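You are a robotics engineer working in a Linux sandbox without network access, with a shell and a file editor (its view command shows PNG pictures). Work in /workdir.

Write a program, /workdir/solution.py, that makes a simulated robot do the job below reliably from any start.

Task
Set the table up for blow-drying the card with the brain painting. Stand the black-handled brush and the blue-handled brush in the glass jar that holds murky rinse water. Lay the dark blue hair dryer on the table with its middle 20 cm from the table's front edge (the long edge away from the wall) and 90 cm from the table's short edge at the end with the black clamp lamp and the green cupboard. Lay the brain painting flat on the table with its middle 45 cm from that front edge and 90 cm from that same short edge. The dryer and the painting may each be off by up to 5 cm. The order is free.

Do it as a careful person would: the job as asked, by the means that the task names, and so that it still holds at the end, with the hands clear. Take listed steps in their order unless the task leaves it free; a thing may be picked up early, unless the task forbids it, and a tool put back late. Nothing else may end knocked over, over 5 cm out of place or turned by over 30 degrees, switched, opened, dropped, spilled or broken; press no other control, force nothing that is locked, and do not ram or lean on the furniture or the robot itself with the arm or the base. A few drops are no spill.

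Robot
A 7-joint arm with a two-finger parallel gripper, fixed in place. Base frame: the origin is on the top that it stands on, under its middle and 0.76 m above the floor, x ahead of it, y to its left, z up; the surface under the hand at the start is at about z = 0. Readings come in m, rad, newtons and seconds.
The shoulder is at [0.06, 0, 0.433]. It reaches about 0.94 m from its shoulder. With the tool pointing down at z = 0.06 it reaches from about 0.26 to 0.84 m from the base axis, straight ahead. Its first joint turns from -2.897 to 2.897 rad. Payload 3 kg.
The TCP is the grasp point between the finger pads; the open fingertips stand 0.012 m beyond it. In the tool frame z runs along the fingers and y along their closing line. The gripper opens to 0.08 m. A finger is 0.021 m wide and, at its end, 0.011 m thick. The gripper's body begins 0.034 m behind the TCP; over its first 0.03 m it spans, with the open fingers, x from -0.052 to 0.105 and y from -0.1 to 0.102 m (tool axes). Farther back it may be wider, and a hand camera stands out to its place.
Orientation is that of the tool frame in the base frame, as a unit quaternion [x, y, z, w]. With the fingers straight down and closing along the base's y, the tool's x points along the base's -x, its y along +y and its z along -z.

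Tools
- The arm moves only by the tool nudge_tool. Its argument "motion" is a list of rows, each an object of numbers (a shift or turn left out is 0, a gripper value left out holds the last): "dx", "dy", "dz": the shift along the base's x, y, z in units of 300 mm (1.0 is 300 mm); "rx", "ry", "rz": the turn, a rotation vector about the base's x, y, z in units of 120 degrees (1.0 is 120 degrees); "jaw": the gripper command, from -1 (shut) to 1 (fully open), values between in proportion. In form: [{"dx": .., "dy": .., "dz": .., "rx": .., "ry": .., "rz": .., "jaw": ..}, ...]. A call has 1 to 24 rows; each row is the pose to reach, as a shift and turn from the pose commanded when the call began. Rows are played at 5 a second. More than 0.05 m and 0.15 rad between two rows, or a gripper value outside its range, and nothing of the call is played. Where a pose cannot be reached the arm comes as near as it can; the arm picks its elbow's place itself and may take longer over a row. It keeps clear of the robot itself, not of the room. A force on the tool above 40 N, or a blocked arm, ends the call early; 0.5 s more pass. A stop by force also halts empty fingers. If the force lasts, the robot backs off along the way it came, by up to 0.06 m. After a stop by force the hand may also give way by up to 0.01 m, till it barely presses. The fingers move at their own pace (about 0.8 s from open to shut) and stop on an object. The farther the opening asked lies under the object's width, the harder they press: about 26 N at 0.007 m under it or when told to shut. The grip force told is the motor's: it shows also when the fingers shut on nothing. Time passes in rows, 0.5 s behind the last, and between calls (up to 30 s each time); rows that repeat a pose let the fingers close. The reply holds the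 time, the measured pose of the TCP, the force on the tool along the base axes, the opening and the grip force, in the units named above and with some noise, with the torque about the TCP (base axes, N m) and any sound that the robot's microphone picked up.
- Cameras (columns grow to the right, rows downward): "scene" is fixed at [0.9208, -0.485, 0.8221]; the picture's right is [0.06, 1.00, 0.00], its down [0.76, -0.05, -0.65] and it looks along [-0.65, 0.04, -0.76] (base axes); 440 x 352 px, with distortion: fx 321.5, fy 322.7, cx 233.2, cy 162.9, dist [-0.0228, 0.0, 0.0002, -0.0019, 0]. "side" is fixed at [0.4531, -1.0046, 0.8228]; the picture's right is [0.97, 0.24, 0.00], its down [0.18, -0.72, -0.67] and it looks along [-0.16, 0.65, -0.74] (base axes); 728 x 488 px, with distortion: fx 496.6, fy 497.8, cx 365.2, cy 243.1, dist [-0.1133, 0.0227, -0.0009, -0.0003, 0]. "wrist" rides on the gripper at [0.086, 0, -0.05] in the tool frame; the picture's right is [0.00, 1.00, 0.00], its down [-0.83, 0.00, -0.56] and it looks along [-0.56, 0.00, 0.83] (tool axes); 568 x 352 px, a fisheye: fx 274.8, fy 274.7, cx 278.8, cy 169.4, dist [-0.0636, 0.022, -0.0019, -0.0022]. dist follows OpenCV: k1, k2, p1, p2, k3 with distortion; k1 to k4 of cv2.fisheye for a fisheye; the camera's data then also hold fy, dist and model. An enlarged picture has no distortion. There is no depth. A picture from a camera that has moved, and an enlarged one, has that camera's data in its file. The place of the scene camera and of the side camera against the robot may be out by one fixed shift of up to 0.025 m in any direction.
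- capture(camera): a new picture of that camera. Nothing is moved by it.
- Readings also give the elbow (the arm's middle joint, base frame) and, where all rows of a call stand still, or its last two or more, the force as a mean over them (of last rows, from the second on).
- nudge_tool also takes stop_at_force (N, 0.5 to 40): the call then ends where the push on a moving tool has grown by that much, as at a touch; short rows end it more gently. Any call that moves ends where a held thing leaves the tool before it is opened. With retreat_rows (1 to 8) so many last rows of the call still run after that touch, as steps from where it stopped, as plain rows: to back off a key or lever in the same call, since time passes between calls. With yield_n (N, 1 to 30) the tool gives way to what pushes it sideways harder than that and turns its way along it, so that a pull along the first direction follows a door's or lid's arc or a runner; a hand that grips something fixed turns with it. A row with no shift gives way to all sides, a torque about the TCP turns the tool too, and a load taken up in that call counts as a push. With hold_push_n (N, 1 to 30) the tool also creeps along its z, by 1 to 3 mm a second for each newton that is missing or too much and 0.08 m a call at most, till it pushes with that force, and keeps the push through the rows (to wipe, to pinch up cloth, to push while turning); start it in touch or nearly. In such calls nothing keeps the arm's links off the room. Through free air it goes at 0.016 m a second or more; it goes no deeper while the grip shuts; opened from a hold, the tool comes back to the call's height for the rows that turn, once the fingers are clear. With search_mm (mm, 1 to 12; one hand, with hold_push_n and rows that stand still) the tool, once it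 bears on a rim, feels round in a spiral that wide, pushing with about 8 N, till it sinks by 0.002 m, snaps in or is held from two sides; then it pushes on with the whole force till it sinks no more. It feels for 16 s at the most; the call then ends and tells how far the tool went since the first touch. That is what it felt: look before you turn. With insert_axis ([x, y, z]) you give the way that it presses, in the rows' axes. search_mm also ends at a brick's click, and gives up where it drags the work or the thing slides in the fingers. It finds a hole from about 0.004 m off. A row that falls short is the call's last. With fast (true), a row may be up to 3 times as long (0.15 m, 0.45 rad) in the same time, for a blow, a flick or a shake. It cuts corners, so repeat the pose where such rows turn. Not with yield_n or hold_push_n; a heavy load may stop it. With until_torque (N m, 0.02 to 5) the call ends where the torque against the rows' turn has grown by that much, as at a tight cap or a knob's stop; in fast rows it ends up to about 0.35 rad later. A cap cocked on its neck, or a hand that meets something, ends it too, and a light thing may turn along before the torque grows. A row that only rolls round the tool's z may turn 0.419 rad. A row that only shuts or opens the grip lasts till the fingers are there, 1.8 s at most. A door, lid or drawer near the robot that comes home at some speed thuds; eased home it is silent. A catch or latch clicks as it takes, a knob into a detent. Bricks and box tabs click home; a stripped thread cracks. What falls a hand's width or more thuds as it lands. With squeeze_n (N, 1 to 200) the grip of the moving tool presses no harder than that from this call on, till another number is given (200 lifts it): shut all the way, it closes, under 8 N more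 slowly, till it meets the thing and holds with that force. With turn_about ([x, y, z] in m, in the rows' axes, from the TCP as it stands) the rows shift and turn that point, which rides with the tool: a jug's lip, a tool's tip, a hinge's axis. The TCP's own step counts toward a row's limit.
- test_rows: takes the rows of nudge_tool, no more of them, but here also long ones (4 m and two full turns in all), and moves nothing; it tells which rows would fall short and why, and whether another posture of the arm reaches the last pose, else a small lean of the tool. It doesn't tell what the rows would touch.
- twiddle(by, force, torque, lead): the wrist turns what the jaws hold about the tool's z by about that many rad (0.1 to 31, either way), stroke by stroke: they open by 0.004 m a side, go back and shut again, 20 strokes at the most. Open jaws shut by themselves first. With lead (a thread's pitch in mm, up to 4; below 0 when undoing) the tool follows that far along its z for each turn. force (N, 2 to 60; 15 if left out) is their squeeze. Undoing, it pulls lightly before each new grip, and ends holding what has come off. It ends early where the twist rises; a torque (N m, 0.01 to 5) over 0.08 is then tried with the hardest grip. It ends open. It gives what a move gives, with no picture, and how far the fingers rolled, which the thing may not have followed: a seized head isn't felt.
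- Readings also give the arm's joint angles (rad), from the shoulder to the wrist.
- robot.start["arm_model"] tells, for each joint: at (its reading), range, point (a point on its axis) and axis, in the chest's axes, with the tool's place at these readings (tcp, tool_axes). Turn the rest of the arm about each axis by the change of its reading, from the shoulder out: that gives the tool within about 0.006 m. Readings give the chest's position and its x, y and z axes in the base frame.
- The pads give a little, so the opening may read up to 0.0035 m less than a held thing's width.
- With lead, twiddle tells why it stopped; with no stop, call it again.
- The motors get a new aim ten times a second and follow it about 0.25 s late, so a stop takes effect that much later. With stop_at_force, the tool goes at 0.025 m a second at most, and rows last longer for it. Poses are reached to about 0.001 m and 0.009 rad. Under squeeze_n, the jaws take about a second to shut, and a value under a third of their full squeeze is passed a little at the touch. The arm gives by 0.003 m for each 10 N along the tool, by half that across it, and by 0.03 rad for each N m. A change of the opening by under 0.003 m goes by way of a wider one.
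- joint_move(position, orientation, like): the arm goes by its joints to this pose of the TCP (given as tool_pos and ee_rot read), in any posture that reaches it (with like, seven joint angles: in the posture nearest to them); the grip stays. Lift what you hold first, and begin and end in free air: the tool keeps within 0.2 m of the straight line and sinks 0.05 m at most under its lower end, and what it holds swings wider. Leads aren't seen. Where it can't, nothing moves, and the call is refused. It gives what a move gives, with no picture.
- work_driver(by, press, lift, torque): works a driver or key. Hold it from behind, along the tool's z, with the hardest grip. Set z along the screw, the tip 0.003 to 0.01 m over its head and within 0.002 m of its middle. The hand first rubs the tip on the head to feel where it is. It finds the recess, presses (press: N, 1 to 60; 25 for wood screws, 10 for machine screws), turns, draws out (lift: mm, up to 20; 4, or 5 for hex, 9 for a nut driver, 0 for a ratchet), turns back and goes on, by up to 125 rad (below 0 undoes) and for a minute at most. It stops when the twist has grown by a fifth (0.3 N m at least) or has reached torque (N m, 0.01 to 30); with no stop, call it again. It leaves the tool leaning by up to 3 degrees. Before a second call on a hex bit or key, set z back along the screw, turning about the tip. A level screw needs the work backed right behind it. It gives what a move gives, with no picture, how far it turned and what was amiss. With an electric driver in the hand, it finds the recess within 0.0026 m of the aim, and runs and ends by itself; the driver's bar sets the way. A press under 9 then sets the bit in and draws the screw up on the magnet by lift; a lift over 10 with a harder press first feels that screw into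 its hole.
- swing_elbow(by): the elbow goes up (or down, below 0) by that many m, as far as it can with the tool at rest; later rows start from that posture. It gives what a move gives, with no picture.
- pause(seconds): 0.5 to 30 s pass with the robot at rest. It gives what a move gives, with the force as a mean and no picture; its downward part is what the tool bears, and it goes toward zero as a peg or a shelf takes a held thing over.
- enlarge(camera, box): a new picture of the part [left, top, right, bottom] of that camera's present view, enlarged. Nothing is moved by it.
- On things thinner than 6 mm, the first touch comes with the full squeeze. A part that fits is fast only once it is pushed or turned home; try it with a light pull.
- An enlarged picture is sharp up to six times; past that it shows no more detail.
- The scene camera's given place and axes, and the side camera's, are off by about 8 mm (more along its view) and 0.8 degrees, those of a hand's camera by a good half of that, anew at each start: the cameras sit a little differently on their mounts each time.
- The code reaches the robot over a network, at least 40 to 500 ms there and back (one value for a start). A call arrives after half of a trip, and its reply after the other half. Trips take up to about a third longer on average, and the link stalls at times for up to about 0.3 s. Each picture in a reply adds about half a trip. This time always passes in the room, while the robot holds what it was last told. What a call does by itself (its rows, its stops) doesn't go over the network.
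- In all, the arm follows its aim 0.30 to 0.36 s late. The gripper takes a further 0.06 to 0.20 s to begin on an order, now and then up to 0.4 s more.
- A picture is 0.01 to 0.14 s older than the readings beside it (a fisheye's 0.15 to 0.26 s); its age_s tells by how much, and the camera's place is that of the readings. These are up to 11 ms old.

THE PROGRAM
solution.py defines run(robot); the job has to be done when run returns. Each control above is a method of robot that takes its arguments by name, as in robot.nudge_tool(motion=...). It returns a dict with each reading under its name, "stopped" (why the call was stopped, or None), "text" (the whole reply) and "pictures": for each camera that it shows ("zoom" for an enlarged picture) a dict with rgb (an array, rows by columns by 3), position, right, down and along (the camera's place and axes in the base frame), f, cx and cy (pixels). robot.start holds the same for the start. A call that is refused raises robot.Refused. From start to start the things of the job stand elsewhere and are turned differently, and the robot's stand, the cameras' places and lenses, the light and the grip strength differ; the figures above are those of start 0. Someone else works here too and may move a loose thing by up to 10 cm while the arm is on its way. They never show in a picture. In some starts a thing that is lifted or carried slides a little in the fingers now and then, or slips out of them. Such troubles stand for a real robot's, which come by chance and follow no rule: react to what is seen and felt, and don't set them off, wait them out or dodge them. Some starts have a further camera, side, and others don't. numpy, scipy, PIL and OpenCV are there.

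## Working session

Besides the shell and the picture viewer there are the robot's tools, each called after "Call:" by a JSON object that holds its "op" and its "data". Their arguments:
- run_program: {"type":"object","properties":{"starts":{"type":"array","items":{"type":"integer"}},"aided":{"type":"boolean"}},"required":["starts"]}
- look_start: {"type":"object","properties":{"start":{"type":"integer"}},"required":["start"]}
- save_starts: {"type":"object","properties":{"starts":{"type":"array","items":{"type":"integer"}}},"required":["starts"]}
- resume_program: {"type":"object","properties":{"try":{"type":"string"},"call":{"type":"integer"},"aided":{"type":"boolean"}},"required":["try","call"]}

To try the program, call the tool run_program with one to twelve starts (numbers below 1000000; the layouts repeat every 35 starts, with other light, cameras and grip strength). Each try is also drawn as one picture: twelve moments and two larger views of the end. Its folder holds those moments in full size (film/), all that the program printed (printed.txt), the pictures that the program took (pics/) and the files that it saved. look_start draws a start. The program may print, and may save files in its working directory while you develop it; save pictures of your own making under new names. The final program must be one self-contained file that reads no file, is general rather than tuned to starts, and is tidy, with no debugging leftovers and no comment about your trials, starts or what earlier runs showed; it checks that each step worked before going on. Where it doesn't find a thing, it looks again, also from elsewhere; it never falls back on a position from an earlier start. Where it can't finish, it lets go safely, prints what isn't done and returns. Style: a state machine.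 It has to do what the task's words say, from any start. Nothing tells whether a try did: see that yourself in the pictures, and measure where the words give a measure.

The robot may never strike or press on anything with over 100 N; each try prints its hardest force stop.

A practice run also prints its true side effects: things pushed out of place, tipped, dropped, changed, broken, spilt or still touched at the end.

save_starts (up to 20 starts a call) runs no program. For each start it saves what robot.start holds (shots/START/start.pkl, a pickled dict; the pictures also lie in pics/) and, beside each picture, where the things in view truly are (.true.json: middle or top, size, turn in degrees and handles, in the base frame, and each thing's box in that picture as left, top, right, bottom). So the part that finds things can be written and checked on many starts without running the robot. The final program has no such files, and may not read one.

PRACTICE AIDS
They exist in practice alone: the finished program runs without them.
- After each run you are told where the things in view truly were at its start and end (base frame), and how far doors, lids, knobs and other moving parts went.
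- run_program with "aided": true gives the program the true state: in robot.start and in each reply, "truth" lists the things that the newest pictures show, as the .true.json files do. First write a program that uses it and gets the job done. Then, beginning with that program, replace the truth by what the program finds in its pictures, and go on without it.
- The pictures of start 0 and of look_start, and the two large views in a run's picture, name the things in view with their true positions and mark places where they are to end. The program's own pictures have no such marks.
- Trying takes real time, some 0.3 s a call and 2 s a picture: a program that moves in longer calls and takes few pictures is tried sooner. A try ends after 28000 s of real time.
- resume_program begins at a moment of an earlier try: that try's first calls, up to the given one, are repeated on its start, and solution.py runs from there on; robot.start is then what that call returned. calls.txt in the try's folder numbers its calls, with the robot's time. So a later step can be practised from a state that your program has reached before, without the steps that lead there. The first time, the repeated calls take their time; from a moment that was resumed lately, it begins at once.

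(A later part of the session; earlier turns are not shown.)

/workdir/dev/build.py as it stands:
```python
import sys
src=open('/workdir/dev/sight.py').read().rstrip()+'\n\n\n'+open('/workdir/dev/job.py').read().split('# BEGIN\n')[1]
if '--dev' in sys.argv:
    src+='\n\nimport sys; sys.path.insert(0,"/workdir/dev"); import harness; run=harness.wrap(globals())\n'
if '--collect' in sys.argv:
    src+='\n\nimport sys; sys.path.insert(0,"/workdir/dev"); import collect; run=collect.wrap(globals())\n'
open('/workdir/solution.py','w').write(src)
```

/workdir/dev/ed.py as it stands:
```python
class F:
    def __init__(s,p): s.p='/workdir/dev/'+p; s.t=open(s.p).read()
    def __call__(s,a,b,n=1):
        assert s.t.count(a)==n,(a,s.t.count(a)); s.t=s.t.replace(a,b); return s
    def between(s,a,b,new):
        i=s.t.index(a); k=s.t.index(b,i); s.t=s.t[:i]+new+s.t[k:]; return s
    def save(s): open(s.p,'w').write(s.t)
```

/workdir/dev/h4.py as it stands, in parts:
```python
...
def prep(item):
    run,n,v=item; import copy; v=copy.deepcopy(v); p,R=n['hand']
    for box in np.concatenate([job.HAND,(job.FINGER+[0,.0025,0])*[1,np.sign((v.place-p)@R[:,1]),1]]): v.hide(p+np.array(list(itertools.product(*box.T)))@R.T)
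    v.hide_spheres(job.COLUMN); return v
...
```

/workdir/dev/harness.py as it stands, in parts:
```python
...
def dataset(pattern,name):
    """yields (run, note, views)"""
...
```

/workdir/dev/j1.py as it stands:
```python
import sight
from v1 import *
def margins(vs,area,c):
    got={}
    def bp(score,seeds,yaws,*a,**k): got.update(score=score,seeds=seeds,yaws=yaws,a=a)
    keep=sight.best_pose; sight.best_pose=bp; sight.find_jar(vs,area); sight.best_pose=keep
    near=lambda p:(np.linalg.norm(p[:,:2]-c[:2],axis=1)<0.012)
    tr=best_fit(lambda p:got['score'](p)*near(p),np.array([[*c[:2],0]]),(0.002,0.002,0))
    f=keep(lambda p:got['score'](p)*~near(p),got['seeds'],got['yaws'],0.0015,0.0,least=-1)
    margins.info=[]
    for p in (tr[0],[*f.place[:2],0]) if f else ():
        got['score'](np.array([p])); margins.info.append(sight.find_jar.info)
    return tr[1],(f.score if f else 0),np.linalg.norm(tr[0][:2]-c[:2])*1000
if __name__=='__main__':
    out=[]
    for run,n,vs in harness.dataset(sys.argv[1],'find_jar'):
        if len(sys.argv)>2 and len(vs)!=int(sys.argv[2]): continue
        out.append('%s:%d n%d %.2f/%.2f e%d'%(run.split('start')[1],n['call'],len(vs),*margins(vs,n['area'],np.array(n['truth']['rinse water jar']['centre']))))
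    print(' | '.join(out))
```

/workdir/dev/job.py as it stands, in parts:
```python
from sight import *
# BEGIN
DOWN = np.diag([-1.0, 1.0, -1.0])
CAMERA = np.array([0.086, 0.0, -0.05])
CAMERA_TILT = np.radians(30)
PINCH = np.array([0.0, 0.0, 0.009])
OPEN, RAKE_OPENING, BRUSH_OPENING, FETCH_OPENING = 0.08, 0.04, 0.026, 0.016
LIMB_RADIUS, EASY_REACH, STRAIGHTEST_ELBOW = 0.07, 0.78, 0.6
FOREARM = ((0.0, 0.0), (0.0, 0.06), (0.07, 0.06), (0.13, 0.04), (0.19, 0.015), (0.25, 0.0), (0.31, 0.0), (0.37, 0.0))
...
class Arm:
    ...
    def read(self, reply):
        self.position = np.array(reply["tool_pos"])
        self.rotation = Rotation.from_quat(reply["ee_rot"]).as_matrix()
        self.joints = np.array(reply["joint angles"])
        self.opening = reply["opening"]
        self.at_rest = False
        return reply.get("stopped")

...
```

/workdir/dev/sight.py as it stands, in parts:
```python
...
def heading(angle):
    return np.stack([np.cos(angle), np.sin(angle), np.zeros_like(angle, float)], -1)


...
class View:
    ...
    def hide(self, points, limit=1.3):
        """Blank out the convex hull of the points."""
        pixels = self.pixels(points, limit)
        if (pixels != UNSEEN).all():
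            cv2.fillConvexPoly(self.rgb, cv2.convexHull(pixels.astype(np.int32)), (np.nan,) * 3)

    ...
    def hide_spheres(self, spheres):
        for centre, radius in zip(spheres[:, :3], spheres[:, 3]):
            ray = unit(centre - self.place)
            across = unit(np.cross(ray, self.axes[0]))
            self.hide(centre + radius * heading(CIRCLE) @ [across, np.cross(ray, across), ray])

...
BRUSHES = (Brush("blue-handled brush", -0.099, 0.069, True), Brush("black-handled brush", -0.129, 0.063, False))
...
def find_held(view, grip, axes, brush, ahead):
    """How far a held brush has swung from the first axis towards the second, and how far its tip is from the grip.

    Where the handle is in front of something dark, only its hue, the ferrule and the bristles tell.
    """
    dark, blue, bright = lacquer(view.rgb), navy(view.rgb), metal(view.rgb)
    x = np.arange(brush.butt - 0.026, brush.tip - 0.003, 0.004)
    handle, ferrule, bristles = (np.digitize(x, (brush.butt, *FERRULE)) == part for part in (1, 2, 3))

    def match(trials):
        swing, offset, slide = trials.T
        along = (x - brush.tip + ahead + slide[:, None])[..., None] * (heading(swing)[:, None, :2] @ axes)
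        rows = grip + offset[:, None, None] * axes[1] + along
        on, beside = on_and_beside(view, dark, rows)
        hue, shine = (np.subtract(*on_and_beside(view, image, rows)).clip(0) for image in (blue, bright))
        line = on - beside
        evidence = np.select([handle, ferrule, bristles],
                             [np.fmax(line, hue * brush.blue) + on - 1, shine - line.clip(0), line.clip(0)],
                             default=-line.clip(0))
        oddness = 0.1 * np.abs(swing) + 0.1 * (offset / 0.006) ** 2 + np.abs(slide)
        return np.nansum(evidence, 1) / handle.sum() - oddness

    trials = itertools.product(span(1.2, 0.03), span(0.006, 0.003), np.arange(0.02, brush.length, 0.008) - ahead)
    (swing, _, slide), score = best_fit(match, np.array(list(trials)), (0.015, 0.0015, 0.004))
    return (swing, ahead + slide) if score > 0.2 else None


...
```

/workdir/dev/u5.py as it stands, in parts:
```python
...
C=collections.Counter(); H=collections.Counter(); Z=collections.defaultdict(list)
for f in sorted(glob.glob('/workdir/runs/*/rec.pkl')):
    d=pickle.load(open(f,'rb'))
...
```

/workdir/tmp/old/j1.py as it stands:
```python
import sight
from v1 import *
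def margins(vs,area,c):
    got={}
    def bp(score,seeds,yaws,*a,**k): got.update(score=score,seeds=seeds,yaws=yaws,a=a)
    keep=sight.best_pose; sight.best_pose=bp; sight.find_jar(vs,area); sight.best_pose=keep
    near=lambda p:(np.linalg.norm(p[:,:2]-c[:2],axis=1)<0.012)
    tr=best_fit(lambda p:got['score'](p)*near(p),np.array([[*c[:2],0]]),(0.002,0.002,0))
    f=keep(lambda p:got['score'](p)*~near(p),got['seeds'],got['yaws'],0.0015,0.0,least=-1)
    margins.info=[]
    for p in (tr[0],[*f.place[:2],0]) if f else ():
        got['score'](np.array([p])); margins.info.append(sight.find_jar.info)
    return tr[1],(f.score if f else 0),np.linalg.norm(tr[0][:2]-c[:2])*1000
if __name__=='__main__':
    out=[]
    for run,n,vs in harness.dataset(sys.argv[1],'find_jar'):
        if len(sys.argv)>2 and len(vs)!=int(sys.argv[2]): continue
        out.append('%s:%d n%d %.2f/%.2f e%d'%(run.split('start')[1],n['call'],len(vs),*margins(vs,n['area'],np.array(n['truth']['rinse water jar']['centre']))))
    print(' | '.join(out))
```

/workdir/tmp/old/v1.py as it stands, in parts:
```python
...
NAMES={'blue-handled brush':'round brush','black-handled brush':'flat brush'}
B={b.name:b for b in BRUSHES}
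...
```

```bash
cd /workdir/dev; cat h5.py; echo ----; cat h4.py; ls -la ../tmp/*.pkl | head -20
```

```text
"""post-descent check on recorded pictures"""
import sight,job,glob,pickle
from j1 import *
from multiprocessing import Pool
def one(f):
    out=[]; run=f.split('/')[-2]; d=pickle.load(open(f,'rb')); last=None
    for n in d.get('notes',[]):
        if n['name']=='hold': last=n
        elif n['name']=='find_jar' and n.get('held') and len(n['views'])==1 and last and 0<n['call']-last['call']<6 and n['hand'][0][2]<last['hand'][0][2]-0.05:
            (i,k),place,axes,mask=n['views'][0]
            v=sight.View(harness.decode(d['calls'][i]['rep'])['pictures'][k]); v.place,v.axes=place,axes; v.rgb[cv2.imdecode(mask,0)>0]=np.nan
            v.hide_spheres(job.COLUMN); p,R=n['hand']; name,tip,dd=last['hold']; b=B[name]
            ahead=np.linalg.norm(tip-job.PINCH); ax=np.array([dd,np.cross([0,1,0],dd)])
            fits=[]; bf=sight.best_fit
            def g(*a):
                r=bf(*a); fits.append(r[1]); return r
            sight.best_fit=g; r=sight.find_held(v,p+R@job.PINCH,ax@R.T,b,ahead); sight.best_fit=bf
            t=p+R@(job.PINCH+r[1]*(heading(r[0])[:2]@ax)) if r else p+R@tip
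            out.append((run,n['call'],round(fits[0],2),r and round(np.degrees(r[0])),r and round(1000*(r[1]-ahead)),round(1000*np.linalg.norm((t-last['jar'])[:2]))))
    return out
if __name__=='__main__':
    cv2.setNumThreads(1); R=sum(Pool(2).map(one,sorted(glob.glob('/workdir/runs/'+sys.argv[1]+'/rec.pkl'))),[])
    for r in R:
        if r[-1]>30 or r[3] is None: print(*r)
    print(len(R),np.percentile([r[2] for r in R],[0,10,50,90]))
----
"""held-brush detector on all recorded holds, with perturbed priors"""
import sight,job,time,os,pickle
from j1 import *
from multiprocessing import Pool
def load(pats):
    out=[]
    for pat in pats:
        cache='/workdir/tmp/held_%s.pkl'%pat.replace('*','X')
        if not os.path.exists(cache):
            pickle.dump([(run,{k:n[k] for k in('call','hand','hold','truth','jar')},vs[0]) for run,n,vs in harness.dataset(pat,'hold')],open(cache,'wb'))
        out+=pickle.load(open(cache,'rb'))
    return out
def prep(item):
    run,n,v=item; import copy; v=copy.deepcopy(v); p,R=n['hand']
    for box in np.concatenate([job.HAND,(job.FINGER+[0,.0025,0])*[1,np.sign((v.place-p)@R[:,1]),1]]): v.hide(p+np.array(list(itertools.product(*box.T)))@R.T)
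    v.hide_spheres(job.COLUMN); return v
def one(item):
    run,n,_=item; v=prep(item); p,R=n['hand']; name,tip,d=n['hold']; b=B[name]
    pinch=np.array([0,0,0.009]); ahead=np.linalg.norm(tip-pinch)
    c=(n['truth'][NAMES[name]]['centre']-p)@R-pinch
    ax=np.array([d,np.cross([0,1,0],d)]); true=np.arctan2(c@ax[1],c@ax[0]); res=[]
    for off in (0,0.6,-0.6):
        d1=heading(off+(true if off and abs(true)>0.15 else 0))[:2]@ax; ax1=np.array([d1,np.cross([0,1,0],d1)])
        fits=[]; bf=sight.best_fit
        def g(f,*a):
            r=bf(f,*a); fits.append((r,bf(lambda t:f(t)-2*(np.abs(t[:,0]-r[0][0])<0.25),*a)[1] if not off else 0)); return r
        sight.best_fit=g; sight.find_held(v,p+R@pinch,ax1@R.T,b,ahead); sight.best_fit=bf
        (x,sc),sc2=fits[0]; d2=heading(x[0])[:2]@ax1
        res.append((sc,sc2,np.degrees(x[0]),1000*x[2],1000*np.linalg.norm(c-(ahead+x[2]-b.length/2)*d2)))
    return res
if __name__=='__main__':
    items=load(sys.argv[1:]); cv2.setNumThreads(1)
    np.set_printoptions(suppress=True); res=np.array(Pool(2).map(one,items))
    for (run,n,_),r in zip(items,res):
        if r[:,0].min()<0.45 or r[0,1]>0.25 or r[:,4].max()>12:
            print(run,n['call'],n['hold'][0][:4],'swing %.0f slide %.0f'%tuple(r[0,2:4]),'score',np.round(r[:,0],2),'2nd %.2f'%r[0,1],'err',np.round(r[:,4]))
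    print(len(res)); print(np.round(np.percentile(res[:,0],[0,10,50,90,100],axis=0).T,2))
-rw-r--r-- 1 agent agent  11224 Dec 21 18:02 ../tmp/b10_0.pkl
-rw-r--r-- 1 agent agent  10631 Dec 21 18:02 ../tmp/b10_1.pkl
-rw-r--r-- 1 agent agent  45888 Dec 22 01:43 ../tmp/c2_0.pkl
-rw-r--r-- 1 agent agent  45916 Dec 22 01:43 ../tmp/c2_1.pkl
-rw-r--r-- 1 agent agent   1082 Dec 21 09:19 ../tmp/errs.pkl
-rw-r--r-- 1 agent agent 846733 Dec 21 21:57 ../tmp/joints.pkl
-rw-r--r-- 1 agent agent  10634 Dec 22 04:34 ../tmp/stand.pkl
```

```bash
cd /workdir/dev; sed -n '/^def dataset/,$p' harness.py; cat j1.py | head -12; cat > h6.py <<'E'
import sight,job,inspect,glob,pickle,sys
from j1 import *
from h4 import prep
from multiprocessing import Pool
src=inspect.getsource(sight.find_held).replace('return (swing, ahead + slide) if score > 0.2 else None','return swing,slide,score')
VAR={'1':'np.abs(slide)','3':'3*np.abs(slide)','5':'5*np.abs(slide)','8':'8*np.abs(slide)','q':'(slide/0.08)**2+np.abs(slide)'}
FN={}
for k,e in VAR.items():
    G=dict(vars(sight)); exec(src.replace('+ np.abs(slide)','+ '+e),G); FN[k]=G['find_held']
def one(run):
    out=[]
    for item in harness.dataset(run,'hold'):
        r,n,vs=item; v=prep((r,n,vs[0])); p,R=n['hand']; name,tip,d=n['hold']; b=B[name]
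        if NAMES[name] not in n['truth']: continue
        ahead=np.linalg.norm(tip-job.PINCH); c=(n['truth'][NAMES[name]]['centre']-p)@R-job.PINCH
        ax=np.array([d,np.cross([0,1,0],d)]); row=[]
        for f in FN.values():
            sw,sl,sc=f(v,p+R@job.PINCH,ax@R.T,b,ahead)
            row.append((sc,np.degrees(sw),1000*sl,1000*np.linalg.norm(c-(ahead+sl-b.length/2)*(heading(sw)[:2]@ax))))
        out.append((r,n['call'],1000*(np.linalg.norm(c)-(ahead-b.length/2)),np.array(row)))
    return out
if __name__=='__main__':
    cv2.setNumThreads(1); np.set_printoptions(suppress=True,linewidth=170,precision=2)
    runs=[f.split('/')[-2] for f in sorted(glob.glob('/workdir/runs/*/rec.pkl'))]
    R=sum(Pool(2).map(one,runs,1),[]); pickle.dump(R,open('../tmp/h6.pkl','wb'))
    A=np.array([r[3] for r in R]); print(A.shape)
    for i,k in enumerate(VAR): print(k,'none',(A[:,i,0]<=.2).sum(),'err>18',((A[:,i,0]>.2)&(A[:,i,3]>18)).sum(),'err>10',((A[:,i,0]>.2)&(A[:,i,3]>10)).sum())
    for r in R:
        if abs(r[2])>10 or (r[3][:,3]>18).any() or (r[3][:,0]<=.25).any(): print(r[0],r[1],'true slide %.0f'%r[2],'score',r[3][:,0],'slide',r[3][:,2].round(),'err',r[3][:,3].round())
E
time python3 h6.py
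```

```text
def dataset(pattern,name):
    """yields (run, note, views)"""
    import glob,sight
    for f in sorted(glob.glob('/workdir/runs/'+pattern+'/rec.pkl')):
        d=pickle.load(open(f,'rb'))
        for n in d.get('notes',[]):
            if n['name']!=name: continue
            vs=[]
            for (i,k),place,axes,mask in n['views']:
                v=sight.View(decode(d['calls'][i]['rep'])['pictures'][k]); v.place,v.axes=place,axes
                if mask is not None: v.rgb[cv2.imdecode(mask,0)>0]=np.nan
                vs.append(v)
            yield f.split('/')[-2],n,vs
import sight
from v1 import *
def margins(vs,area,c):
    got={}
    def bp(score,seeds,yaws,*a,**k): got.update(score=score,seeds=seeds,yaws=yaws,a=a)
    keep=sight.best_pose; sight.best_pose=bp; sight.find_jar(vs,area); sight.best_pose=keep
    near=lambda p:(np.linalg.norm(p[:,:2]-c[:2],axis=1)<0.012)
    tr=best_fit(lambda p:got['score'](p)*near(p),np.array([[*c[:2],0]]),(0.002,0.002,0))
    f=keep(lambda p:got['score'](p)*~near(p),got['seeds'],got['yaws'],0.0015,0.0,least=-1)
    margins.info=[]
    for p in (tr[0],[*f.place[:2],0]) if f else ():
        got['score'](np.array([p])); margins.info.append(sight.find_jar.info)
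Traceback (most recent call last):
  File "/workdir/dev/h6.py", line 2, in <module>
    from j1 import *
  File "/workdir/dev/j1.py", line 2, in <module>
    from v1 import *
  File "/workdir/dev/v1.py", line 4, in <module>
    run=sys.argv[1]; d=pickle.load(open(f'../runs/{run}/rec.pkl','rb')); ims=[]
        ~~~~~~~~^^^
IndexError: list index out of range

real	0m0.975s
user	0m0.939s
sys	0m0.176s
```

```bash
cd /workdir/dev; time python3 h6.py 072_start539
```

```text
Traceback (most recent call last):
  File "/workdir/dev/h6.py", line 2, in <module>
    from j1 import *
  File "/workdir/dev/j1.py", line 2, in <module>
    from v1 import *
  File "/workdir/dev/v1.py", line 8, in <module>
    rows=[np.hstack(ims[i:i+2]) for i in range(0,len(ims),2)]; W=max(r.shape[1] for r in rows)
                                                                 ~~~^^^^^^^^^^^^^^^^^^^^^^^^^^
ValueError: max() iterable argument is empty

real	0m0.835s
user	0m0.918s
sys	0m0.117s
```

```bash
cd /workdir/dev; python3 - <<'E'
s=open('h6.py').read()
s=s.replace('''from j1 import *
from h4 import prep
''','''from sight import *
import harness,copy
B={b.name:b for b in BRUSHES}; NAMES={'blue-handled brush':'round brush','black-handled brush':'flat brush'}
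def prep(item):
    run,n,v=item; p,R=n['hand']
    for box in np.concatenate([job.HAND,(job.FINGER+[0,.0025,0])*[1,np.sign((v.place-p)@R[:,1]),1]]): v.hide(p+np.array(list(itertools.product(*box.T)))@R.T)
    v.hide_spheres(job.COLUMN); return v
''')
open('h6.py','w').write(s)
E
time python3 h6.py
```

```text
(227, 5, 4)
1 none 5 err>18 4 err>10 14
3 none 6 err>18 0 err>10 9
5 none 6 err>18 1 err>10 7
8 none 6 err>18 1 err>10 2
q none 6 err>18 1 err>10 9
011_start2 102 true slide 398 score [ 0.04  0.02 -0.   -0.    0.02] slide [12. 12.  0.  0. 12.] err [409. 409. 416. 416. 409.]
011_start2 105 true slide 335 score [0.41 0.19 0.05 0.04 0.08] slide [-109. -109.  -11.   -8.  -11.] err [413. 413. 373. 372. 373.]
015_start37 75 true slide -7 score [0.52 0.4  0.28 0.23 0.3 ] slide [-63. -63. -15. -15. -15.] err [ 8.  8. 56. 56. 56.]
042_start409 100 true slide -4 score [0.16 0.16 0.16 0.16 0.16] slide [-1. -1. -1. -1. -1.] err [3. 3. 3. 3. 3.]
042_start411 126 true slide 2 score [0.27 0.26 0.26 0.25 0.27] slide [3. 3. 3. 3. 3.] err [2. 2. 2. 2. 2.]
042_start411 129 true slide 1 score [0.06 0.03 0.03 0.03 0.03] slide [28.  1.  1.  1.  1.] err [29. 16. 16. 16. 16.]
043_start255 94 true slide -3 score [0.09 0.07 0.06 0.06 0.07] slide [-71.   2.   2.   2.   2.] err [67.  6.  6.  5.  6.]
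043_start255 97 true slide -3 score [0.02 0.02 0.02 0.02 0.02] slide [1. 1. 0. 0. 1.] err [6. 6. 6. 6. 6.]
046_start30 201 true slide 12 score [1.01 0.98 0.96 0.92 0.98] slide [13. 13. 13. 13. 13.] err [2. 2. 2. 2. 2.]
046_start30 212 true slide -2 score [0.54 0.52 0.5  0.48 0.52] slide [35.  7.  7.  7.  7.] err [37.  9.  9.  9.  9.]
072_start539 91 true slide 2 score [0.5  0.41 0.39 0.38 0.41] slide [-55.  13.  13.   6.  13.] err [57. 11. 11.  4. 11.]
072_start539 163 true slide 3 score [0.52 0.43 0.4  0.35 0.43] slide [-56.  13.  13.   2.  13.] err [59. 11. 11.  1. 11.]
real	6m35.968s
user	10m16.148s
sys	2m32.737s
```

```bash
cd /workdir/dev; python3 - <<'E'
from ed import F
s=F('sight.py')
s('0.1 * (offset / 0.006) ** 2 + np.abs(slide)','0.1 * (offset / 0.006) ** 2 + 3 * np.abs(slide)')
s.save()
E
cd ..; python3 dev/build.py; diff tmp/sol_v15.py solution.py; cp solution.py tmp/sol_v16.py; cp dev/job.py tmp/job_v16.py; cp dev/sight.py tmp/sight_v16.py; md5sum solution.py
```

```text
368c368
<         oddness = 0.1 * np.abs(swing) + 0.1 * (offset / 0.006) ** 2 + np.abs(slide)
---
>         oddness = 0.1 * np.abs(swing) + 0.1 * (offset / 0.006) ** 2 + 3 * np.abs(slide)
421d81bbe94ce6106e2c009f9b8203e6  solution.py
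```

Call:
{"op": "run_program", "data": {"starts": [549,550,551,552,553,554,555,556,557,558,559,574]}}

```text
start 549: the program ran to its end; ended at 544 s after 263 calls; force stops 0; side effects: none; picture: runs/073_start549/film.png
truly, at the start (base frame, m): flat brush middle [0.348, -0.506, 0.004], turned -127.0 degrees; rinse water jar middle [0.194, -0.472, 0.053], turned 67.0 degrees; round brush middle [0.351, -0.631, 0.004], turned 58.0 degrees; hair dryer middle [0.622, -0.512, 0.046], turned -138.0 degrees; work table front strip top [0.265, -0.654, 0.0], turned -45.0 degrees; brain painting middle [0.553, -0.32, 0.001]; paint-stained table middle top [0.439, -0.368, 0.0], turned -45.0 degrees; black lamp head middle [0.442, -0.039, 0.422], turned to -0.0 degrees (shut -25.0, open 40.0); sap green paint pan middle [0.552, -0.161, 0.008], turned -43.0 degrees; burnt sienna paint pan middle [0.57, -0.178, 0.008], turned -43.0 degrees; violet paint pan middle [0.534, -0.144, 0.008], turned -43.0 degrees; lamp black paint pan middle [0.588, -0.195, 0.008], turned -43.0 degrees; speckled paint box middle [0.561, -0.165, 0.009], turned -43.0 degrees; indigo paint pan middle [0.516, -0.128, 0.008], turned -43.0 degrees; crimson paint pan middle [0.576, -0.135, 0.008], turned -43.0 degrees; orange paint pan middle [0.594, -0.152, 0.008], turned -43.0 degrees
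truly, at the end (base frame, m): flat brush middle [0.185, -0.457, 0.088], turned -31.0 degrees; rinse water jar middle [0.194, -0.472, 0.053], turned 67.0 degrees; round brush middle [0.185, -0.467, 0.076], turned -38.0 degrees; hair dryer middle [0.387, -0.678, 0.046], turned -24.0 degrees; work table front strip top [0.265, -0.654, 0.0], turned -45.0 degrees; brain painting middle [0.57, -0.492, 0.001]; paint-stained table middle top [0.439, -0.368, 0.0], turned -45.0 degrees; cool shot button middle [0.421, -0.679, 0.031], slid to -0.0 (shut 0.0, open 0.004); dryer speed switch middle [0.431, -0.712, 0.045], slid to -0.0 (shut 0.0, open 0.016); dryer heat switch middle [0.427, -0.731, 0.041], slid to 0.016 (shut 0.0, open 0.016); dryer filter lid middle [0.519, -0.659, 0.047], turned to -0.0 degrees (shut 0.0, open 110.0)
truly, parts that move: black lamp head turns from -25 (shut) to 40 (open) degrees: -0 at the start, -0 to -0 on the way, -0 at the end; white lamp head turns from -25 (shut) to 40 (open) degrees: -0 at the start, -0 to -0 on the way, -0 at the end; dryer heat switch slides from 0 (shut) to 16 (open) mm: 16 at the start, 16 to 16 on the way, 16 at the end; dryer speed switch slides from 0 (shut) to 16 (open) mm: -0 at the start, -0 to -0 on the way, -0 at the end; cool shot button slides from 0 (shut) to 4 (open) mm: -0 at the start, -0 to -0 on the way, -0 at the end; dryer filter lid turns from 0 (shut) to 110 (open) degrees: -0 at the start, -0 to -0 on the way, -0 at the end
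Done.

start 550: the program ran to its end; ended at 679 s after 388 calls; force stops 0; side effects: none; picture: runs/073_start550/film.png
truly, at the start (base frame, m): flat brush middle [0.231, -0.364, 0.004], turned 55.0 degrees; rinse water jar middle [0.089, -0.576, 0.053], turned 43.0 degrees; round brush middle [0.386, -0.789, 0.004], turned -65.0 degrees; hair dryer middle [0.555, -0.525, 0.046], turned 131.0 degrees; work table front strip top [0.265, -0.654, 0.0], turned -45.0 degrees; brain painting middle [0.553, -0.32, 0.001]; paint-stained table middle top [0.439, -0.368, 0.0], turned -45.0 degrees; black lamp head middle [0.442, -0.039, 0.422], turned to -0.0 degrees (shut -25.0, open 40.0); white lamp head middle [0.846, -0.311, 0.442], turned to -0.0 degrees (shut -25.0, open 40.0); violet paint pan middle [0.534, -0.144, 0.008], turned -43.0 degrees; indigo paint pan middle [0.516, -0.128, 0.008], turned -43.0 degrees; sap green paint pan middle [0.552, -0.161, 0.008], turned -43.0 degrees; burnt sienna paint pan middle [0.57, -0.178, 0.008], turned -43.0 degrees; speckled paint box middle [0.561, -0.165, 0.009], turned -43.0 degrees; lamp black paint pan middle [0.588, -0.195, 0.008], turned -43.0 degrees; magenta paint pan middle [0.558, -0.118, 0.008], turned -43.0 degrees
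truly, at the end (base frame, m): flat brush middle [0.087, -0.592, 0.087], turned 82.0 degrees; rinse water jar middle [0.089, -0.576, 0.053], turned 43.0 degrees; round brush middle [0.068, -0.582, 0.085], turned 16.0 degrees; hair dryer middle [0.4, -0.676, 0.046], turned 82.0 degrees; work table front strip top [0.265, -0.654, 0.0], turned -45.0 degrees; brain painting middle [0.569, -0.472, 0.001]; paint-stained table middle top [0.439, -0.368, 0.0], turned -45.0 degrees; dryer filter lid middle [0.345, -0.554, 0.047], turned to -0.0 degrees (shut 0.0, open 110.0); cool shot button middle [0.392, -0.643, 0.031], slid to -0.0 (shut 0.0, open 0.004); dryer speed switch middle [0.42, -0.624, 0.045], slid to -0.0 (shut 0.0, open 0.016)
truly, parts that move: black lamp head turns from -25 (shut) to 40 (open) degrees: -0 at the start, -0 to -0 on the way, -0 at the end; white lamp head turns from -25 (shut) to 40 (open) degrees: -0 at the start, -0 to -0 on the way, -0 at the end; dryer filter lid turns from 0 (shut) to 110 (open) degrees: -0 at the start, -0 to -0 on the way, -0 at the end; dryer heat switch slides from 0 (shut) to 16 (open) mm: 16 at the start, 16 to 16 on the way, 16 at the end; dryer speed switch slides from 0 (shut) to 16 (open) mm: -0 at the start, -0 to -0 on the way, -0 at the end; cool shot button slides from 0 (shut) to 4 (open) mm: -0 at the start, -0 to -0 on the way, -0 at the end
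SLIDE_CARD: a motion ended early (out of reach)
Done.

start 551: the program ran to its end; ended at 576 s after 310 calls; force stops 0; side effects: none; picture: runs/073_start551/film.png
truly, at the start (base frame, m): flat brush middle [0.296, 0.206, 0.004], turned 158.0 degrees; rinse water jar middle [0.33, -0.015, 0.053], turned 71.0 degrees; round brush middle [0.569, 0.124, 0.004], turned -98.0 degrees; hair dryer middle [0.624, 0.433, 0.046], turned 79.0 degrees; work table front strip top [0.513, 0.124, 0.0], turned 45.0 degrees; brain painting middle [0.179, 0.412, 0.001]; paint-stained table middle top [0.226, 0.297, 0.0], turned 45.0 degrees; black lamp head middle [-0.102, 0.301, 0.422], turned to -0.0 degrees (shut -25.0, open 40.0); white lamp head middle [0.17, 0.704, 0.442], turned to -0.0 degrees (shut -25.0, open 40.0); viridian paint pan middle [0.086, 0.482, 0.008], turned 47.0 degrees; olive green paint pan middle [0.103, 0.5, 0.008], turned 47.0 degrees; yellow ochre paint pan middle [0.12, 0.518, 0.008], turned 47.0 degrees; lamp black paint pan middle [0.053, 0.447, 0.008], turned 47.0 degrees; sepia paint pan middle [0.137, 0.536, 0.008], turned 47.0 degrees; burnt sienna paint pan middle [0.037, 0.429, 0.008], turned 47.0 degrees; paint box with a sponge middle [0.124, 0.526, 0.009], turned 47.0 degrees
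truly, at the end (base frame, m): flat brush middle [0.344, -0.031, 0.089], turned 87.0 degrees; rinse water jar middle [0.33, -0.015, 0.053], turned 71.0 degrees; round brush middle [0.32, -0.012, 0.076], turned -2.0 degrees; hair dryer middle [0.541, 0.255, 0.046], turned 126.0 degrees; work table front strip top [0.513, 0.124, 0.0], turned 45.0 degrees; brain painting middle [0.358, 0.425, 0.001]; paint-stained table middle top [0.226, 0.297, 0.0], turned 45.0 degrees; cool shot button middle [0.512, 0.273, 0.031], slid to -0.0 (shut 0.0, open 0.004); dryer filter lid middle [0.417, 0.304, 0.047], turned to -0.0 degrees (shut 0.0, open 110.0); dryer speed switch middle [0.519, 0.306, 0.045], slid to -0.0 (shut 0.0, open 0.016)
truly, parts that move: black lamp head turns from -25 (shut) to 40 (open) degrees: -0 at the start, -0 to -0 on the way, -0 at the end; white lamp head turns from -25 (shut) to 40 (open) degrees: -0 at the start, -0 to -0 on the way, -0 at the end; cool shot button slides from 0 (shut) to 4 (open) mm: -0 at the start, -0 to -0 on the way, -0 at the end; dryer speed switch slides from 0 (shut) to 16 (open) mm: -0 at the start, -0 to -0 on the way, -0 at the end; dryer heat switch slides from 0 (shut) to 16 (open) mm: 16 at the start, 16 to 16 on the way, 16 at the end; dryer filter lid turns from 0 (shut) to 110 (open) degrees: -0 at the start, -0 to -0 on the way, -0 at the end
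AIM_BRUSH: a motion ended early (the held thing left the tool; the commanded pose is now the measured one)
Done.

start 552: the program ran to its end; ended at 572 s after 368 calls; force stops 0; side effects: none; picture: runs/073_start552/film.png
truly, at the start (base frame, m): flat brush middle [0.4, -0.339, 0.004], turned -158.0 degrees; rinse water jar middle [0.088, -0.549, 0.053], turned -173.0 degrees; round brush middle [0.228, -0.665, 0.004], turned 101.0 degrees; hair dryer middle [0.628, -0.505, 0.046], turned 128.0 degrees; work table front strip top [0.265, -0.654, 0.0], turned -45.0 degrees; brain painting middle [0.553, -0.32, 0.001]; paint-stained table middle top [0.439, -0.368, 0.0], turned -45.0 degrees; white lamp head middle [0.846, -0.311, 0.442], turned to -0.0 degrees (shut -25.0, open 40.0); black lamp head middle [0.442, -0.039, 0.422], turned to -0.0 degrees (shut -25.0, open 40.0); bottle cap middle [0.781, -0.067, 0.099], turned -44.0 degrees; bottle cap middle [0.728, -0.014, 0.099], turned -30.0 degrees; bottle cap middle [0.675, 0.039, 0.099], turned -30.0 degrees; turquoise paint pan middle [0.648, -0.202, 0.008], turned -43.0 degrees; lime green paint pan middle [0.666, -0.219, 0.008], turned -43.0 degrees; viridian paint pan middle [0.623, -0.228, 0.008], turned -43.0 degrees; olive green paint pan middle [0.641, -0.244, 0.008], turned -43.0 degrees
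truly, at the end (base frame, m): flat brush middle [0.097, -0.534, 0.087], turned -142.0 degrees; rinse water jar middle [0.088, -0.549, 0.053], turned -173.0 degrees; round brush middle [0.097, -0.544, 0.076], turned -139.0 degrees; hair dryer middle [0.396, -0.68, 0.046], turned 38.0 degrees; work table front strip top [0.265, -0.654, 0.0], turned -45.0 degrees; brain painting middle [0.564, -0.499, 0.001]; paint-stained table middle top [0.439, -0.368, 0.0], turned -45.0 degrees; cool shot button middle [0.413, -0.65, 0.031], slid to -0.0 (shut 0.0, open 0.004)
truly, parts that move: white lamp head turns from -25 (shut) to 40 (open) degrees: -0 at the start, -0 to -0 on the way, -0 at the end; black lamp head turns from -25 (shut) to 40 (open) degrees: -0 at the start, -0 to -0 on the way, -0 at the end; dryer heat switch slides from 0 (shut) to 16 (open) mm: 16 at the start, 16 to 16 on the way, 16 at the end; dryer filter lid turns from 0 (shut) to 110 (open) degrees: -0 at the start, -0 to -0 on the way, -0 at the end; dryer speed switch slides from 0 (shut) to 16 (open) mm: -0 at the start, -0 to -0 on the way, -0 at the end; cool shot button slides from 0 (shut) to 4 (open) mm: -0 at the start, -0 to -0 on the way, -0 at the end
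GRASP_DRYER: a motion ended early (stopped in row 7: the held thing left the tool; the commanded pose is now the measured one)
Done.

start 553: the program ran to its end; ended at 530 s after 322 calls; force stops 0; side effects: none; picture: runs/073_start553/film.png
truly, at the start (base frame, m): flat brush middle [0.25, -0.405, 0.004], turned 106.0 degrees; rinse water jar middle [-0.009, -0.426, 0.053], turned -6.0 degrees; round brush middle [0.181, -0.597, 0.004], turned -128.0 degrees; hair dryer middle [0.58, -0.512, 0.046], turned 122.0 degrees; work table front strip top [0.265, -0.654, 0.0], turned -45.0 degrees; brain painting middle [0.553, -0.32, 0.001]; paint-stained table middle top [0.439, -0.368, 0.0], turned -45.0 degrees; dryer filter lid middle [0.46, -0.455, 0.047], turned to -0.0 degrees (shut 0.0, open 110.0); dryer speed switch middle [0.562, -0.459, 0.045], slid to -0.0 (shut 0.0, open 0.016); cool shot button middle [0.553, -0.493, 0.031], slid to -0.0 (shut 0.0, open 0.004); dryer heat switch middle [0.577, -0.445, 0.041], slid to 0.016 (shut 0.0, open 0.016)
truly, at the end (base frame, m): flat brush middle [0.004, -0.448, 0.095], turned 101.0 degrees; rinse water jar middle [-0.009, -0.426, 0.053], turned -6.0 degrees; round brush middle [-0.03, -0.434, 0.085], turned 19.0 degrees; hair dryer middle [0.402, -0.671, 0.046], turned 61.0 degrees; work table front strip top [0.265, -0.654, 0.0], turned -45.0 degrees; brain painting middle [0.564, -0.5, 0.001]; paint-stained table middle top [0.439, -0.368, 0.0], turned -45.0 degrees
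truly, parts that move: dryer filter lid turns from 0 (shut) to 110 (open) degrees: -0 at the start, -0 to -0 on the way, -0 at the end; dryer speed switch slides from 0 (shut) to 16 (open) mm: -0 at the start, -0 to -0 on the way, -0 at the end; cool shot button slides from 0 (shut) to 4 (open) mm: -0 at the start, -0 to -0 on the way, -0 at the end; dryer heat switch slides from 0 (shut) to 16 (open) mm: 16 at the start, 16 to 16 on the way, 16 at the end; black lamp head turns from -25 (shut) to 40 (open) degrees: -0 at the start, -0 to -0 on the way, -0 at the end; white lamp head turns from -25 (shut) to 40 (open) degrees: -0 at the start, -0 to -0 on the way, -0 at the end
GRASP_DRYER: a motion ended early (stopped in row 7: the held thing left the tool; the commanded pose is now the measured one)
Done.

start 554: the program ran to its end; ended at 463 s after 268 calls; force stops 0; side effects: none; picture: runs/073_start554/film.png
truly, at the start (base frame, m): flat brush middle [0.329, -0.443, 0.004], turned -48.0 degrees; rinse water jar middle [0.141, -0.472, 0.053], turned -104.0 degrees; round brush middle [0.25, -0.767, 0.004], turned -18.0 degrees; hair dryer middle [0.586, -0.486, 0.046], turned -48.0 degrees; work table front strip top [0.265, -0.654, 0.0], turned -45.0 degrees; brain painting middle [0.553, -0.32, 0.001]; paint-stained table middle top [0.439, -0.368, 0.0], turned -45.0 degrees
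truly, at the end (base frame, m): flat brush middle [0.139, -0.489, 0.087], turned 63.0 degrees; rinse water jar middle [0.141, -0.472, 0.053], turned -104.0 degrees; round brush middle [0.126, -0.488, 0.085], turned 53.0 degrees; hair dryer middle [0.391, -0.679, 0.046], turned 20.0 degrees; work table front strip top [0.265, -0.654, 0.0], turned -45.0 degrees; brain painting middle [0.569, -0.491, 0.001]; paint-stained table middle top [0.439, -0.368, 0.0], turned -45.0 degrees; dryer filter lid middle [0.473, -0.574, 0.047], turned to -0.0 degrees (shut 0.0, open 110.0); cool shot button middle [0.416, -0.656, 0.031], slid to -0.0 (shut 0.0, open 0.004); dryer speed switch middle [0.447, -0.673, 0.045], slid to -0.0 (shut 0.0, open 0.016)
truly, parts that move: dryer speed switch slides from 0 (shut) to 16 (open) mm: -0 at the start, -0 to -0 on the way, -0 at the end; dryer heat switch slides from 0 (shut) to 16 (open) mm: 16 at the start, 16 to 16 on the way, 16 at the end; black lamp head turns from -25 (shut) to 40 (open) degrees: -0 at the start, -0 to -0 on the way, -0 at the end; cool shot button slides from 0 (shut) to 4 (open) mm: -0 at the start, -0 to -0 on the way, -0 at the end; dryer filter lid turns from 0 (shut) to 110 (open) degrees: -0 at the start, -0 to -0 on the way, -0 at the end; white lamp head turns from -25 (shut) to 40 (open) degrees: -0 at the start, -0 to -0 on the way, -0 at the end
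Done.

start 555: the program ran to its end; ended at 588 s after 333 calls; force stops 0; side effects: none; picture: runs/073_start555/film.png
truly, at the start (base frame, m): flat brush middle [0.349, -0.446, 0.004], turned -96.0 degrees; rinse water jar middle [0.154, -0.592, 0.053], turned -98.0 degrees; round brush middle [0.323, -0.776, 0.004], turned -161.0 degrees; hair dryer middle [0.572, -0.546, 0.046], turned 47.0 degrees; work table front strip top [0.265, -0.654, 0.0], turned -45.0 degrees; brain painting middle [0.553, -0.32, 0.001]; paint-stained table middle top [0.439, -0.368, 0.0], turned -45.0 degrees; black lamp head middle [0.442, -0.039, 0.422], turned to -0.0 degrees (shut -25.0, open 40.0); dryer filter lid middle [0.596, -0.415, 0.047], turned to -0.0 degrees (shut 0.0, open 110.0); violet paint pan middle [0.534, -0.144, 0.008], turned -43.0 degrees; indigo paint pan middle [0.516, -0.128, 0.008], turned -43.0 degrees; sap green paint pan middle [0.552, -0.161, 0.008], turned -43.0 degrees; white lamp head middle [0.846, -0.311, 0.442], turned to -0.0 degrees (shut -25.0, open 40.0); burnt sienna paint pan middle [0.57, -0.178, 0.008], turned -43.0 degrees; speckled paint box middle [0.561, -0.165, 0.009], turned -43.0 degrees; lamp black paint pan middle [0.588, -0.195, 0.008], turned -43.0 degrees
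truly, at the end (base frame, m): flat brush middle [0.168, -0.602, 0.087], turned 127.0 degrees; rinse water jar middle [0.154, -0.593, 0.053], turned -97.0 degrees; round brush middle [0.156, -0.604, 0.076], turned 135.0 degrees; hair dryer middle [0.4, -0.677, 0.046], turned 41.0 degrees; work table front strip top [0.265, -0.654, 0.0], turned -45.0 degrees; brain painting middle [0.569, -0.496, 0.001]; paint-stained table middle top [0.439, -0.368, 0.0], turned -45.0 degrees; cool shot button middle [0.416, -0.647, 0.031], slid to -0.0 (shut 0.0, open 0.004); dryer filter lid middle [0.439, -0.55, 0.047], turned to -0.0 degrees (shut 0.0, open 110.0); dryer speed switch middle [0.45, -0.651, 0.045], slid to -0.0 (shut 0.0, open 0.016); dryer heat switch middle [0.466, -0.664, 0.041], slid to 0.016 (shut 0.0, open 0.016)
truly, parts that move: black lamp head turns from -25 (shut) to 40 (open) degrees: -0 at the start, -0 to -0 on the way, -0 at the end; dryer filter lid turns from 0 (shut) to 110 (open) degrees: -0 at the start, -0 to -0 on the way, -0 at the end; white lamp head turns from -25 (shut) to 40 (open) degrees: -0 at the start, -0 to -0 on the way, -0 at the end; cool shot button slides from 0 (shut) to 4 (open) mm: -0 at the start, -0 to -0 on the way, -0 at the end; dryer speed switch slides from 0 (shut) to 16 (open) mm: -0 at the start, -0 to -0 on the way, -0 at the end; dryer heat switch slides from 0 (shut) to 16 (open) mm: 16 at the start, 16 to 16 on the way, 16 at the end
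Done.

start 556: the program ran to its end; ended at 583 s after 325 calls; force stops 0; side effects: none; picture: runs/073_start556/film.png
truly, at the start (base frame, m): flat brush middle [0.282, -0.43, 0.004], turned -163.0 degrees; rinse water jar middle [0.073, -0.337, 0.053], turned -86.0 degrees; round brush middle [0.386, -0.725, 0.004], turned 31.0 degrees; hair dryer middle [0.606, -0.545, 0.046], turned -37.0 degrees; work table front strip top [0.265, -0.654, 0.0], turned -45.0 degrees; brain painting middle [0.553, -0.32, 0.001]; paint-stained table middle top [0.439, -0.368, 0.0], turned -45.0 degrees
truly, at the end (base frame, m): flat brush middle [0.087, -0.33, 0.086], turned -152.0 degrees; rinse water jar middle [0.073, -0.337, 0.053], turned -86.0 degrees; round brush middle [0.086, -0.321, 0.083], turned -156.0 degrees; hair dryer middle [0.393, -0.677, 0.046], turned 21.0 degrees; work table front strip top [0.265, -0.654, 0.0], turned -45.0 degrees; brain painting middle [0.57, -0.491, 0.001]; paint-stained table middle top [0.439, -0.368, 0.0], turned -45.0 degrees
truly, parts that move: black lamp head turns from -25 (shut) to 40 (open) degrees: -0 at the start, -0 to -0 on the way, -0 at the end; cool shot button slides from 0 (shut) to 4 (open) mm: -0 at the start, -0 to -0 on the way, -0 at the end; dryer speed switch slides from 0 (shut) to 16 (open) mm: -0 at the start, -0 to -0 on the way, -0 at the end; dryer heat switch slides from 0 (shut) to 16 (open) mm: 16 at the start, 16 to 16 on the way, 16 at the end; dryer filter lid turns from 0 (shut) to 110 (open) degrees: -0 at the start, -0 to -0 on the way, -0 at the end; white lamp head turns from -25 (shut) to 40 (open) degrees: -0 at the start, -0 to -0 on the way, -0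 at the end
Done.

start 557: the program ran to its end; ended at 587 s after 328 calls; force stops 0; side effects: none; picture: runs/073_start557/film.png
truly, at the start (base frame, m): flat brush middle [0.294, -0.333, 0.004], turned -13.0 degrees; rinse water jar middle [0.012, -0.523, 0.053], turned 155.0 degrees; round brush middle [0.184, -0.67, 0.004], turned -84.0 degrees; hair dryer middle [0.529, -0.579, 0.046], turned 64.0 degrees; work table front strip top [0.265, -0.654, 0.0], turned -45.0 degrees; brain painting middle [0.553, -0.32, 0.001]; paint-stained table middle top [0.439, -0.368, 0.0], turned -45.0 degrees; black lamp head middle [0.442, -0.039, 0.422], turned to -0.0 degrees (shut -25.0, open 40.0); blank card middle [0.392, -0.074, 0.0]; indigo paint pan middle [0.516, -0.128, 0.008], turned -43.0 degrees; violet paint pan middle [0.534, -0.144, 0.008], turned -43.0 degrees; sap green paint pan middle [0.552, -0.161, 0.008], turned -43.0 degrees; speckled paint box middle [0.561, -0.165, 0.009], turned -43.0 degrees; dryer filter lid middle [0.514, -0.447, 0.047], turned to -0.0 degrees (shut 0.0, open 110.0); burnt sienna paint pan middle [0.57, -0.178, 0.008], turned -43.0 degrees; cobalt blue paint pan middle [0.54, -0.102, 0.008], turned -43.0 degrees
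truly, at the end (base frame, m): flat brush middle [0.023, -0.51, 0.087], turned -156.0 degrees; rinse water jar middle [0.012, -0.523, 0.053], turned 155.0 degrees; round brush middle [0.021, -0.52, 0.076], turned -152.0 degrees; hair dryer middle [0.393, -0.682, 0.046], turned 8.0 degrees; work table front strip top [0.265, -0.654, 0.0], turned -45.0 degrees; brain painting middle [0.571, -0.494, 0.001]; paint-stained table middle top [0.439, -0.368, 0.0], turned -45.0 degrees
truly, parts that move: black lamp head turns from -25 (shut) to 40 (open) degrees: -0 at the start, -0 to -0 on the way, -0 at the end; dryer filter lid turns from 0 (shut) to 110 (open) degrees: -0 at the start, -0 to -0 on the way, -0 at the end; cool shot button slides from 0 (shut) to 4 (open) mm: -0 at the start, -0 to -0 on the way, -0 at the end; dryer speed switch slides from 0 (shut) to 16 (open) mm: -0 at the start, -0 to -0 on the way, -0 at the end; dryer heat switch slides from 0 (shut) to 16 (open) mm: 16 at the start, 16 to 16 on the way, 16 at the end
GRASP_BRUSH: the fingers have not closed on the blue-handled brush
Done.

start 558: the program ran to its end; ended at 562 s after 318 calls; force stops 0; side effects: none; picture: runs/073_start558/film.png
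truly, at the start (base frame, m): flat brush middle [0.246, -0.379, 0.004], turned 21.0 degrees; rinse water jar middle [0.019, -0.444, 0.053], turned 163.0 degrees; round brush middle [0.238, -0.645, 0.004], turned 103.0 degrees; hair dryer middle [0.525, -0.51, 0.046], turned 84.0 degrees; work table front strip top [0.265, -0.654, 0.0], turned -45.0 degrees; brain painting middle [0.553, -0.32, 0.001]; paint-stained table middle top [0.439, -0.368, 0.0], turned -45.0 degrees; black lamp head middle [0.442, -0.039, 0.422], turned to -0.0 degrees (shut -25.0, open 40.0); dryer filter lid middle [0.466, -0.39, 0.047], turned to -0.0 degrees (shut 0.0, open 110.0); blank card middle [0.392, -0.074, 0.0]
truly, at the end (base frame, m): flat brush middle [0.036, -0.449, 0.087], turned 138.0 degrees; rinse water jar middle [0.019, -0.444, 0.053], turned 163.0 degrees; round brush middle [0.033, -0.457, 0.082], turned 144.0 degrees; hair dryer middle [0.396, -0.679, 0.046], turned 54.0 degrees; work table front strip top [0.265, -0.654, 0.0], turned -45.0 degrees; brain painting middle [0.57, -0.483, 0.001]; paint-stained table middle top [0.439, -0.368, 0.0], turned -45.0 degrees
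truly, parts that move: black lamp head turns from -25 (shut) to 40 (open) degrees: -0 at the start, -0 to -0 on the way, -0 at the end; dryer filter lid turns from 0 (shut) to 110 (open) degrees: -0 at the start, -0 to -0 on the way, -0 at the end; dryer speed switch slides from 0 (shut) to 16 (open) mm: -0 at the start, -0 to -0 on the way, -0 at the end; cool shot button slides from 0 (shut) to 4 (open) mm: -0 at the start, -0 to -0 on the way, -0 at the end; dryer heat switch slides from 0 (shut) to 16 (open) mm: 16 at the start, 16 to 16 on the way, 16 at the end; white lamp head turns from -25 (shut) to 40 (open) degrees: -0 at the start, -0 to -0 on the way, -0 at the end
Done.

start 559: the program ran to its end; ended at 435 s after 274 calls; force stops 0; side effects: none; picture: runs/073_start559/film.png
truly, at the start (base frame, m): flat brush middle [0.357, -0.459, 0.004], turned -126.0 degrees; rinse water jar middle [0.02, -0.338, 0.053], turned 105.0 degrees; round brush middle [0.111, -0.479, 0.004], turned 24.0 degrees; hair dryer middle [0.656, -0.53, 0.046], turned 45.0 degrees; work table front strip top [0.265, -0.654, 0.0], turned -45.0 degrees; brain painting middle [0.553, -0.32, 0.001]; paint-stained table middle top [0.439, -0.368, 0.0], turned -45.0 degrees; black lamp head middle [0.442, -0.039, 0.422], turned to -0.0 degrees (shut -25.0, open 40.0); violet paint pan middle [0.534, -0.144, 0.008], turned -43.0 degrees; sap green paint pan middle [0.552, -0.161, 0.008], turned -43.0 degrees; indigo paint pan middle [0.516, -0.128, 0.008], turned -43.0 degrees; burnt sienna paint pan middle [0.57, -0.178, 0.008], turned -43.0 degrees; speckled paint box middle [0.561, -0.165, 0.009], turned -43.0 degrees; lamp black paint pan middle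 [0.588, -0.195, 0.008], turned -43.0 degrees; blank card middle [0.392, -0.074, 0.0]; viridian paint pan middle [0.623, -0.228, 0.008], turned -43.0 degrees
truly, at the end (base frame, m): flat brush middle [0.012, -0.324, 0.086], turned -55.0 degrees; rinse water jar middle [0.02, -0.338, 0.053], turned 105.0 degrees; round brush middle [0.0, -0.33, 0.084], turned -20.0 degrees; hair dryer middle [0.404, -0.672, 0.046], turned 45.0 degrees; work table front strip top [0.265, -0.654, 0.0], turned -45.0 degrees; brain painting middle [0.564, -0.496, 0.001]; paint-stained table middle top [0.439, -0.368, 0.0], turned -45.0 degrees
truly, parts that move: black lamp head turns from -25 (shut) to 40 (open) degrees: -0 at the start, -0 to -0 on the way, -0 at the end; dryer filter lid turns from 0 (shut) to 110 (open) degrees: -0 at the start, -0 to -0 on the way, -0 at the end; cool shot button slides from 0 (shut) to 4 (open) mm: -0 at the start, -0 to -0 on the way, -0 at the end; dryer speed switch slides from 0 (shut) to 16 (open) mm: -0 at the start, -0 to -0 on the way, -0 at the end; dryer heat switch slides from 0 (shut) to 16 (open) mm: 16 at the start, 16 to 16 on the way, 16 at the end; white lamp head turns from -25 (shut) to 40 (open) degrees: -0 at the start, -0 to -0 on the way, -0 at the end
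Done.

start 574: the program ran to its end; ended at 429 s after 260 calls; force stops 0; side effects: none; picture: runs/073_start574/film.png
truly, at the start (base frame, m): flat brush middle [0.333, -0.412, 0.004], turned -26.0 degrees; rinse water jar middle [0.176, -0.474, 0.053], turned 6.0 degrees; round brush middle [0.217, -0.643, 0.004], turned 75.0 degrees; hair dryer middle [0.595, -0.534, 0.046], turned 129.0 degrees; work table front strip top [0.265, -0.654, 0.0], turned -45.0 degrees; brain painting middle [0.553, -0.32, 0.001]; paint-stained table middle top [0.439, -0.368, 0.0], turned -45.0 degrees; dryer filter lid middle [0.469, -0.492, 0.047], turned to -0.0 degrees (shut 0.0, open 110.0); black lamp head middle [0.442, -0.039, 0.422], turned to -0.0 degrees (shut -25.0, open 40.0); dryer speed switch middle [0.57, -0.484, 0.045], slid to -0.0 (shut 0.0, open 0.016); dryer heat switch middle [0.583, -0.468, 0.041], slid to 0.016 (shut 0.0, open 0.016)
truly, at the end (base frame, m): flat brush middle [0.184, -0.458, 0.087], turned -143.0 degrees; rinse water jar middle [0.176, -0.474, 0.053], turned 6.0 degrees; round brush middle [0.184, -0.468, 0.076], turned -141.0 degrees; hair dryer middle [0.395, -0.677, 0.046], turned 53.0 degrees; work table front strip top [0.265, -0.654, 0.0], turned -45.0 degrees; brain painting middle [0.567, -0.493, 0.001]; paint-stained table middle top [0.439, -0.368, 0.0], turned -45.0 degrees; dryer filter lid middle [0.406, -0.545, 0.047], turned to -0.0 degrees (shut 0.0, open 110.0); cool shot button middle [0.404, -0.644, 0.031], slid to -0.0 (shut 0.0, open 0.004); dryer speed switch middle [0.438, -0.642, 0.045], slid to -0.0 (shut 0.0, open 0.016); dryer heat switch middle [0.456, -0.65, 0.041],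 slid to 0.016 (shut 0.0, open 0.016)
truly, parts that move: dryer filter lid turns from 0 (shut) to 110 (open) degrees: -0 at the start, -0 to -0 on the way, -0 at the end; black lamp head turns from -25 (shut) to 40 (open) degrees: -0 at the start, -0 to -0 on the way, -0 at the end; dryer speed switch slides from 0 (shut) to 16 (open) mm: -0 at the start, -0 to -0 on the way, -0 at the end; dryer heat switch slides from 0 (shut) to 16 (open) mm: 16 at the start, 16 to 16 on the way, 16 at the end; cool shot button slides from 0 (shut) to 4 (open) mm: -0 at the start, -0 to -0 on the way, -0 at the end; white lamp head turns from -25 (shut) to 40 (open) degrees: -0 at the start, -0 to -0 on the way, -0 at the end
Done.
```

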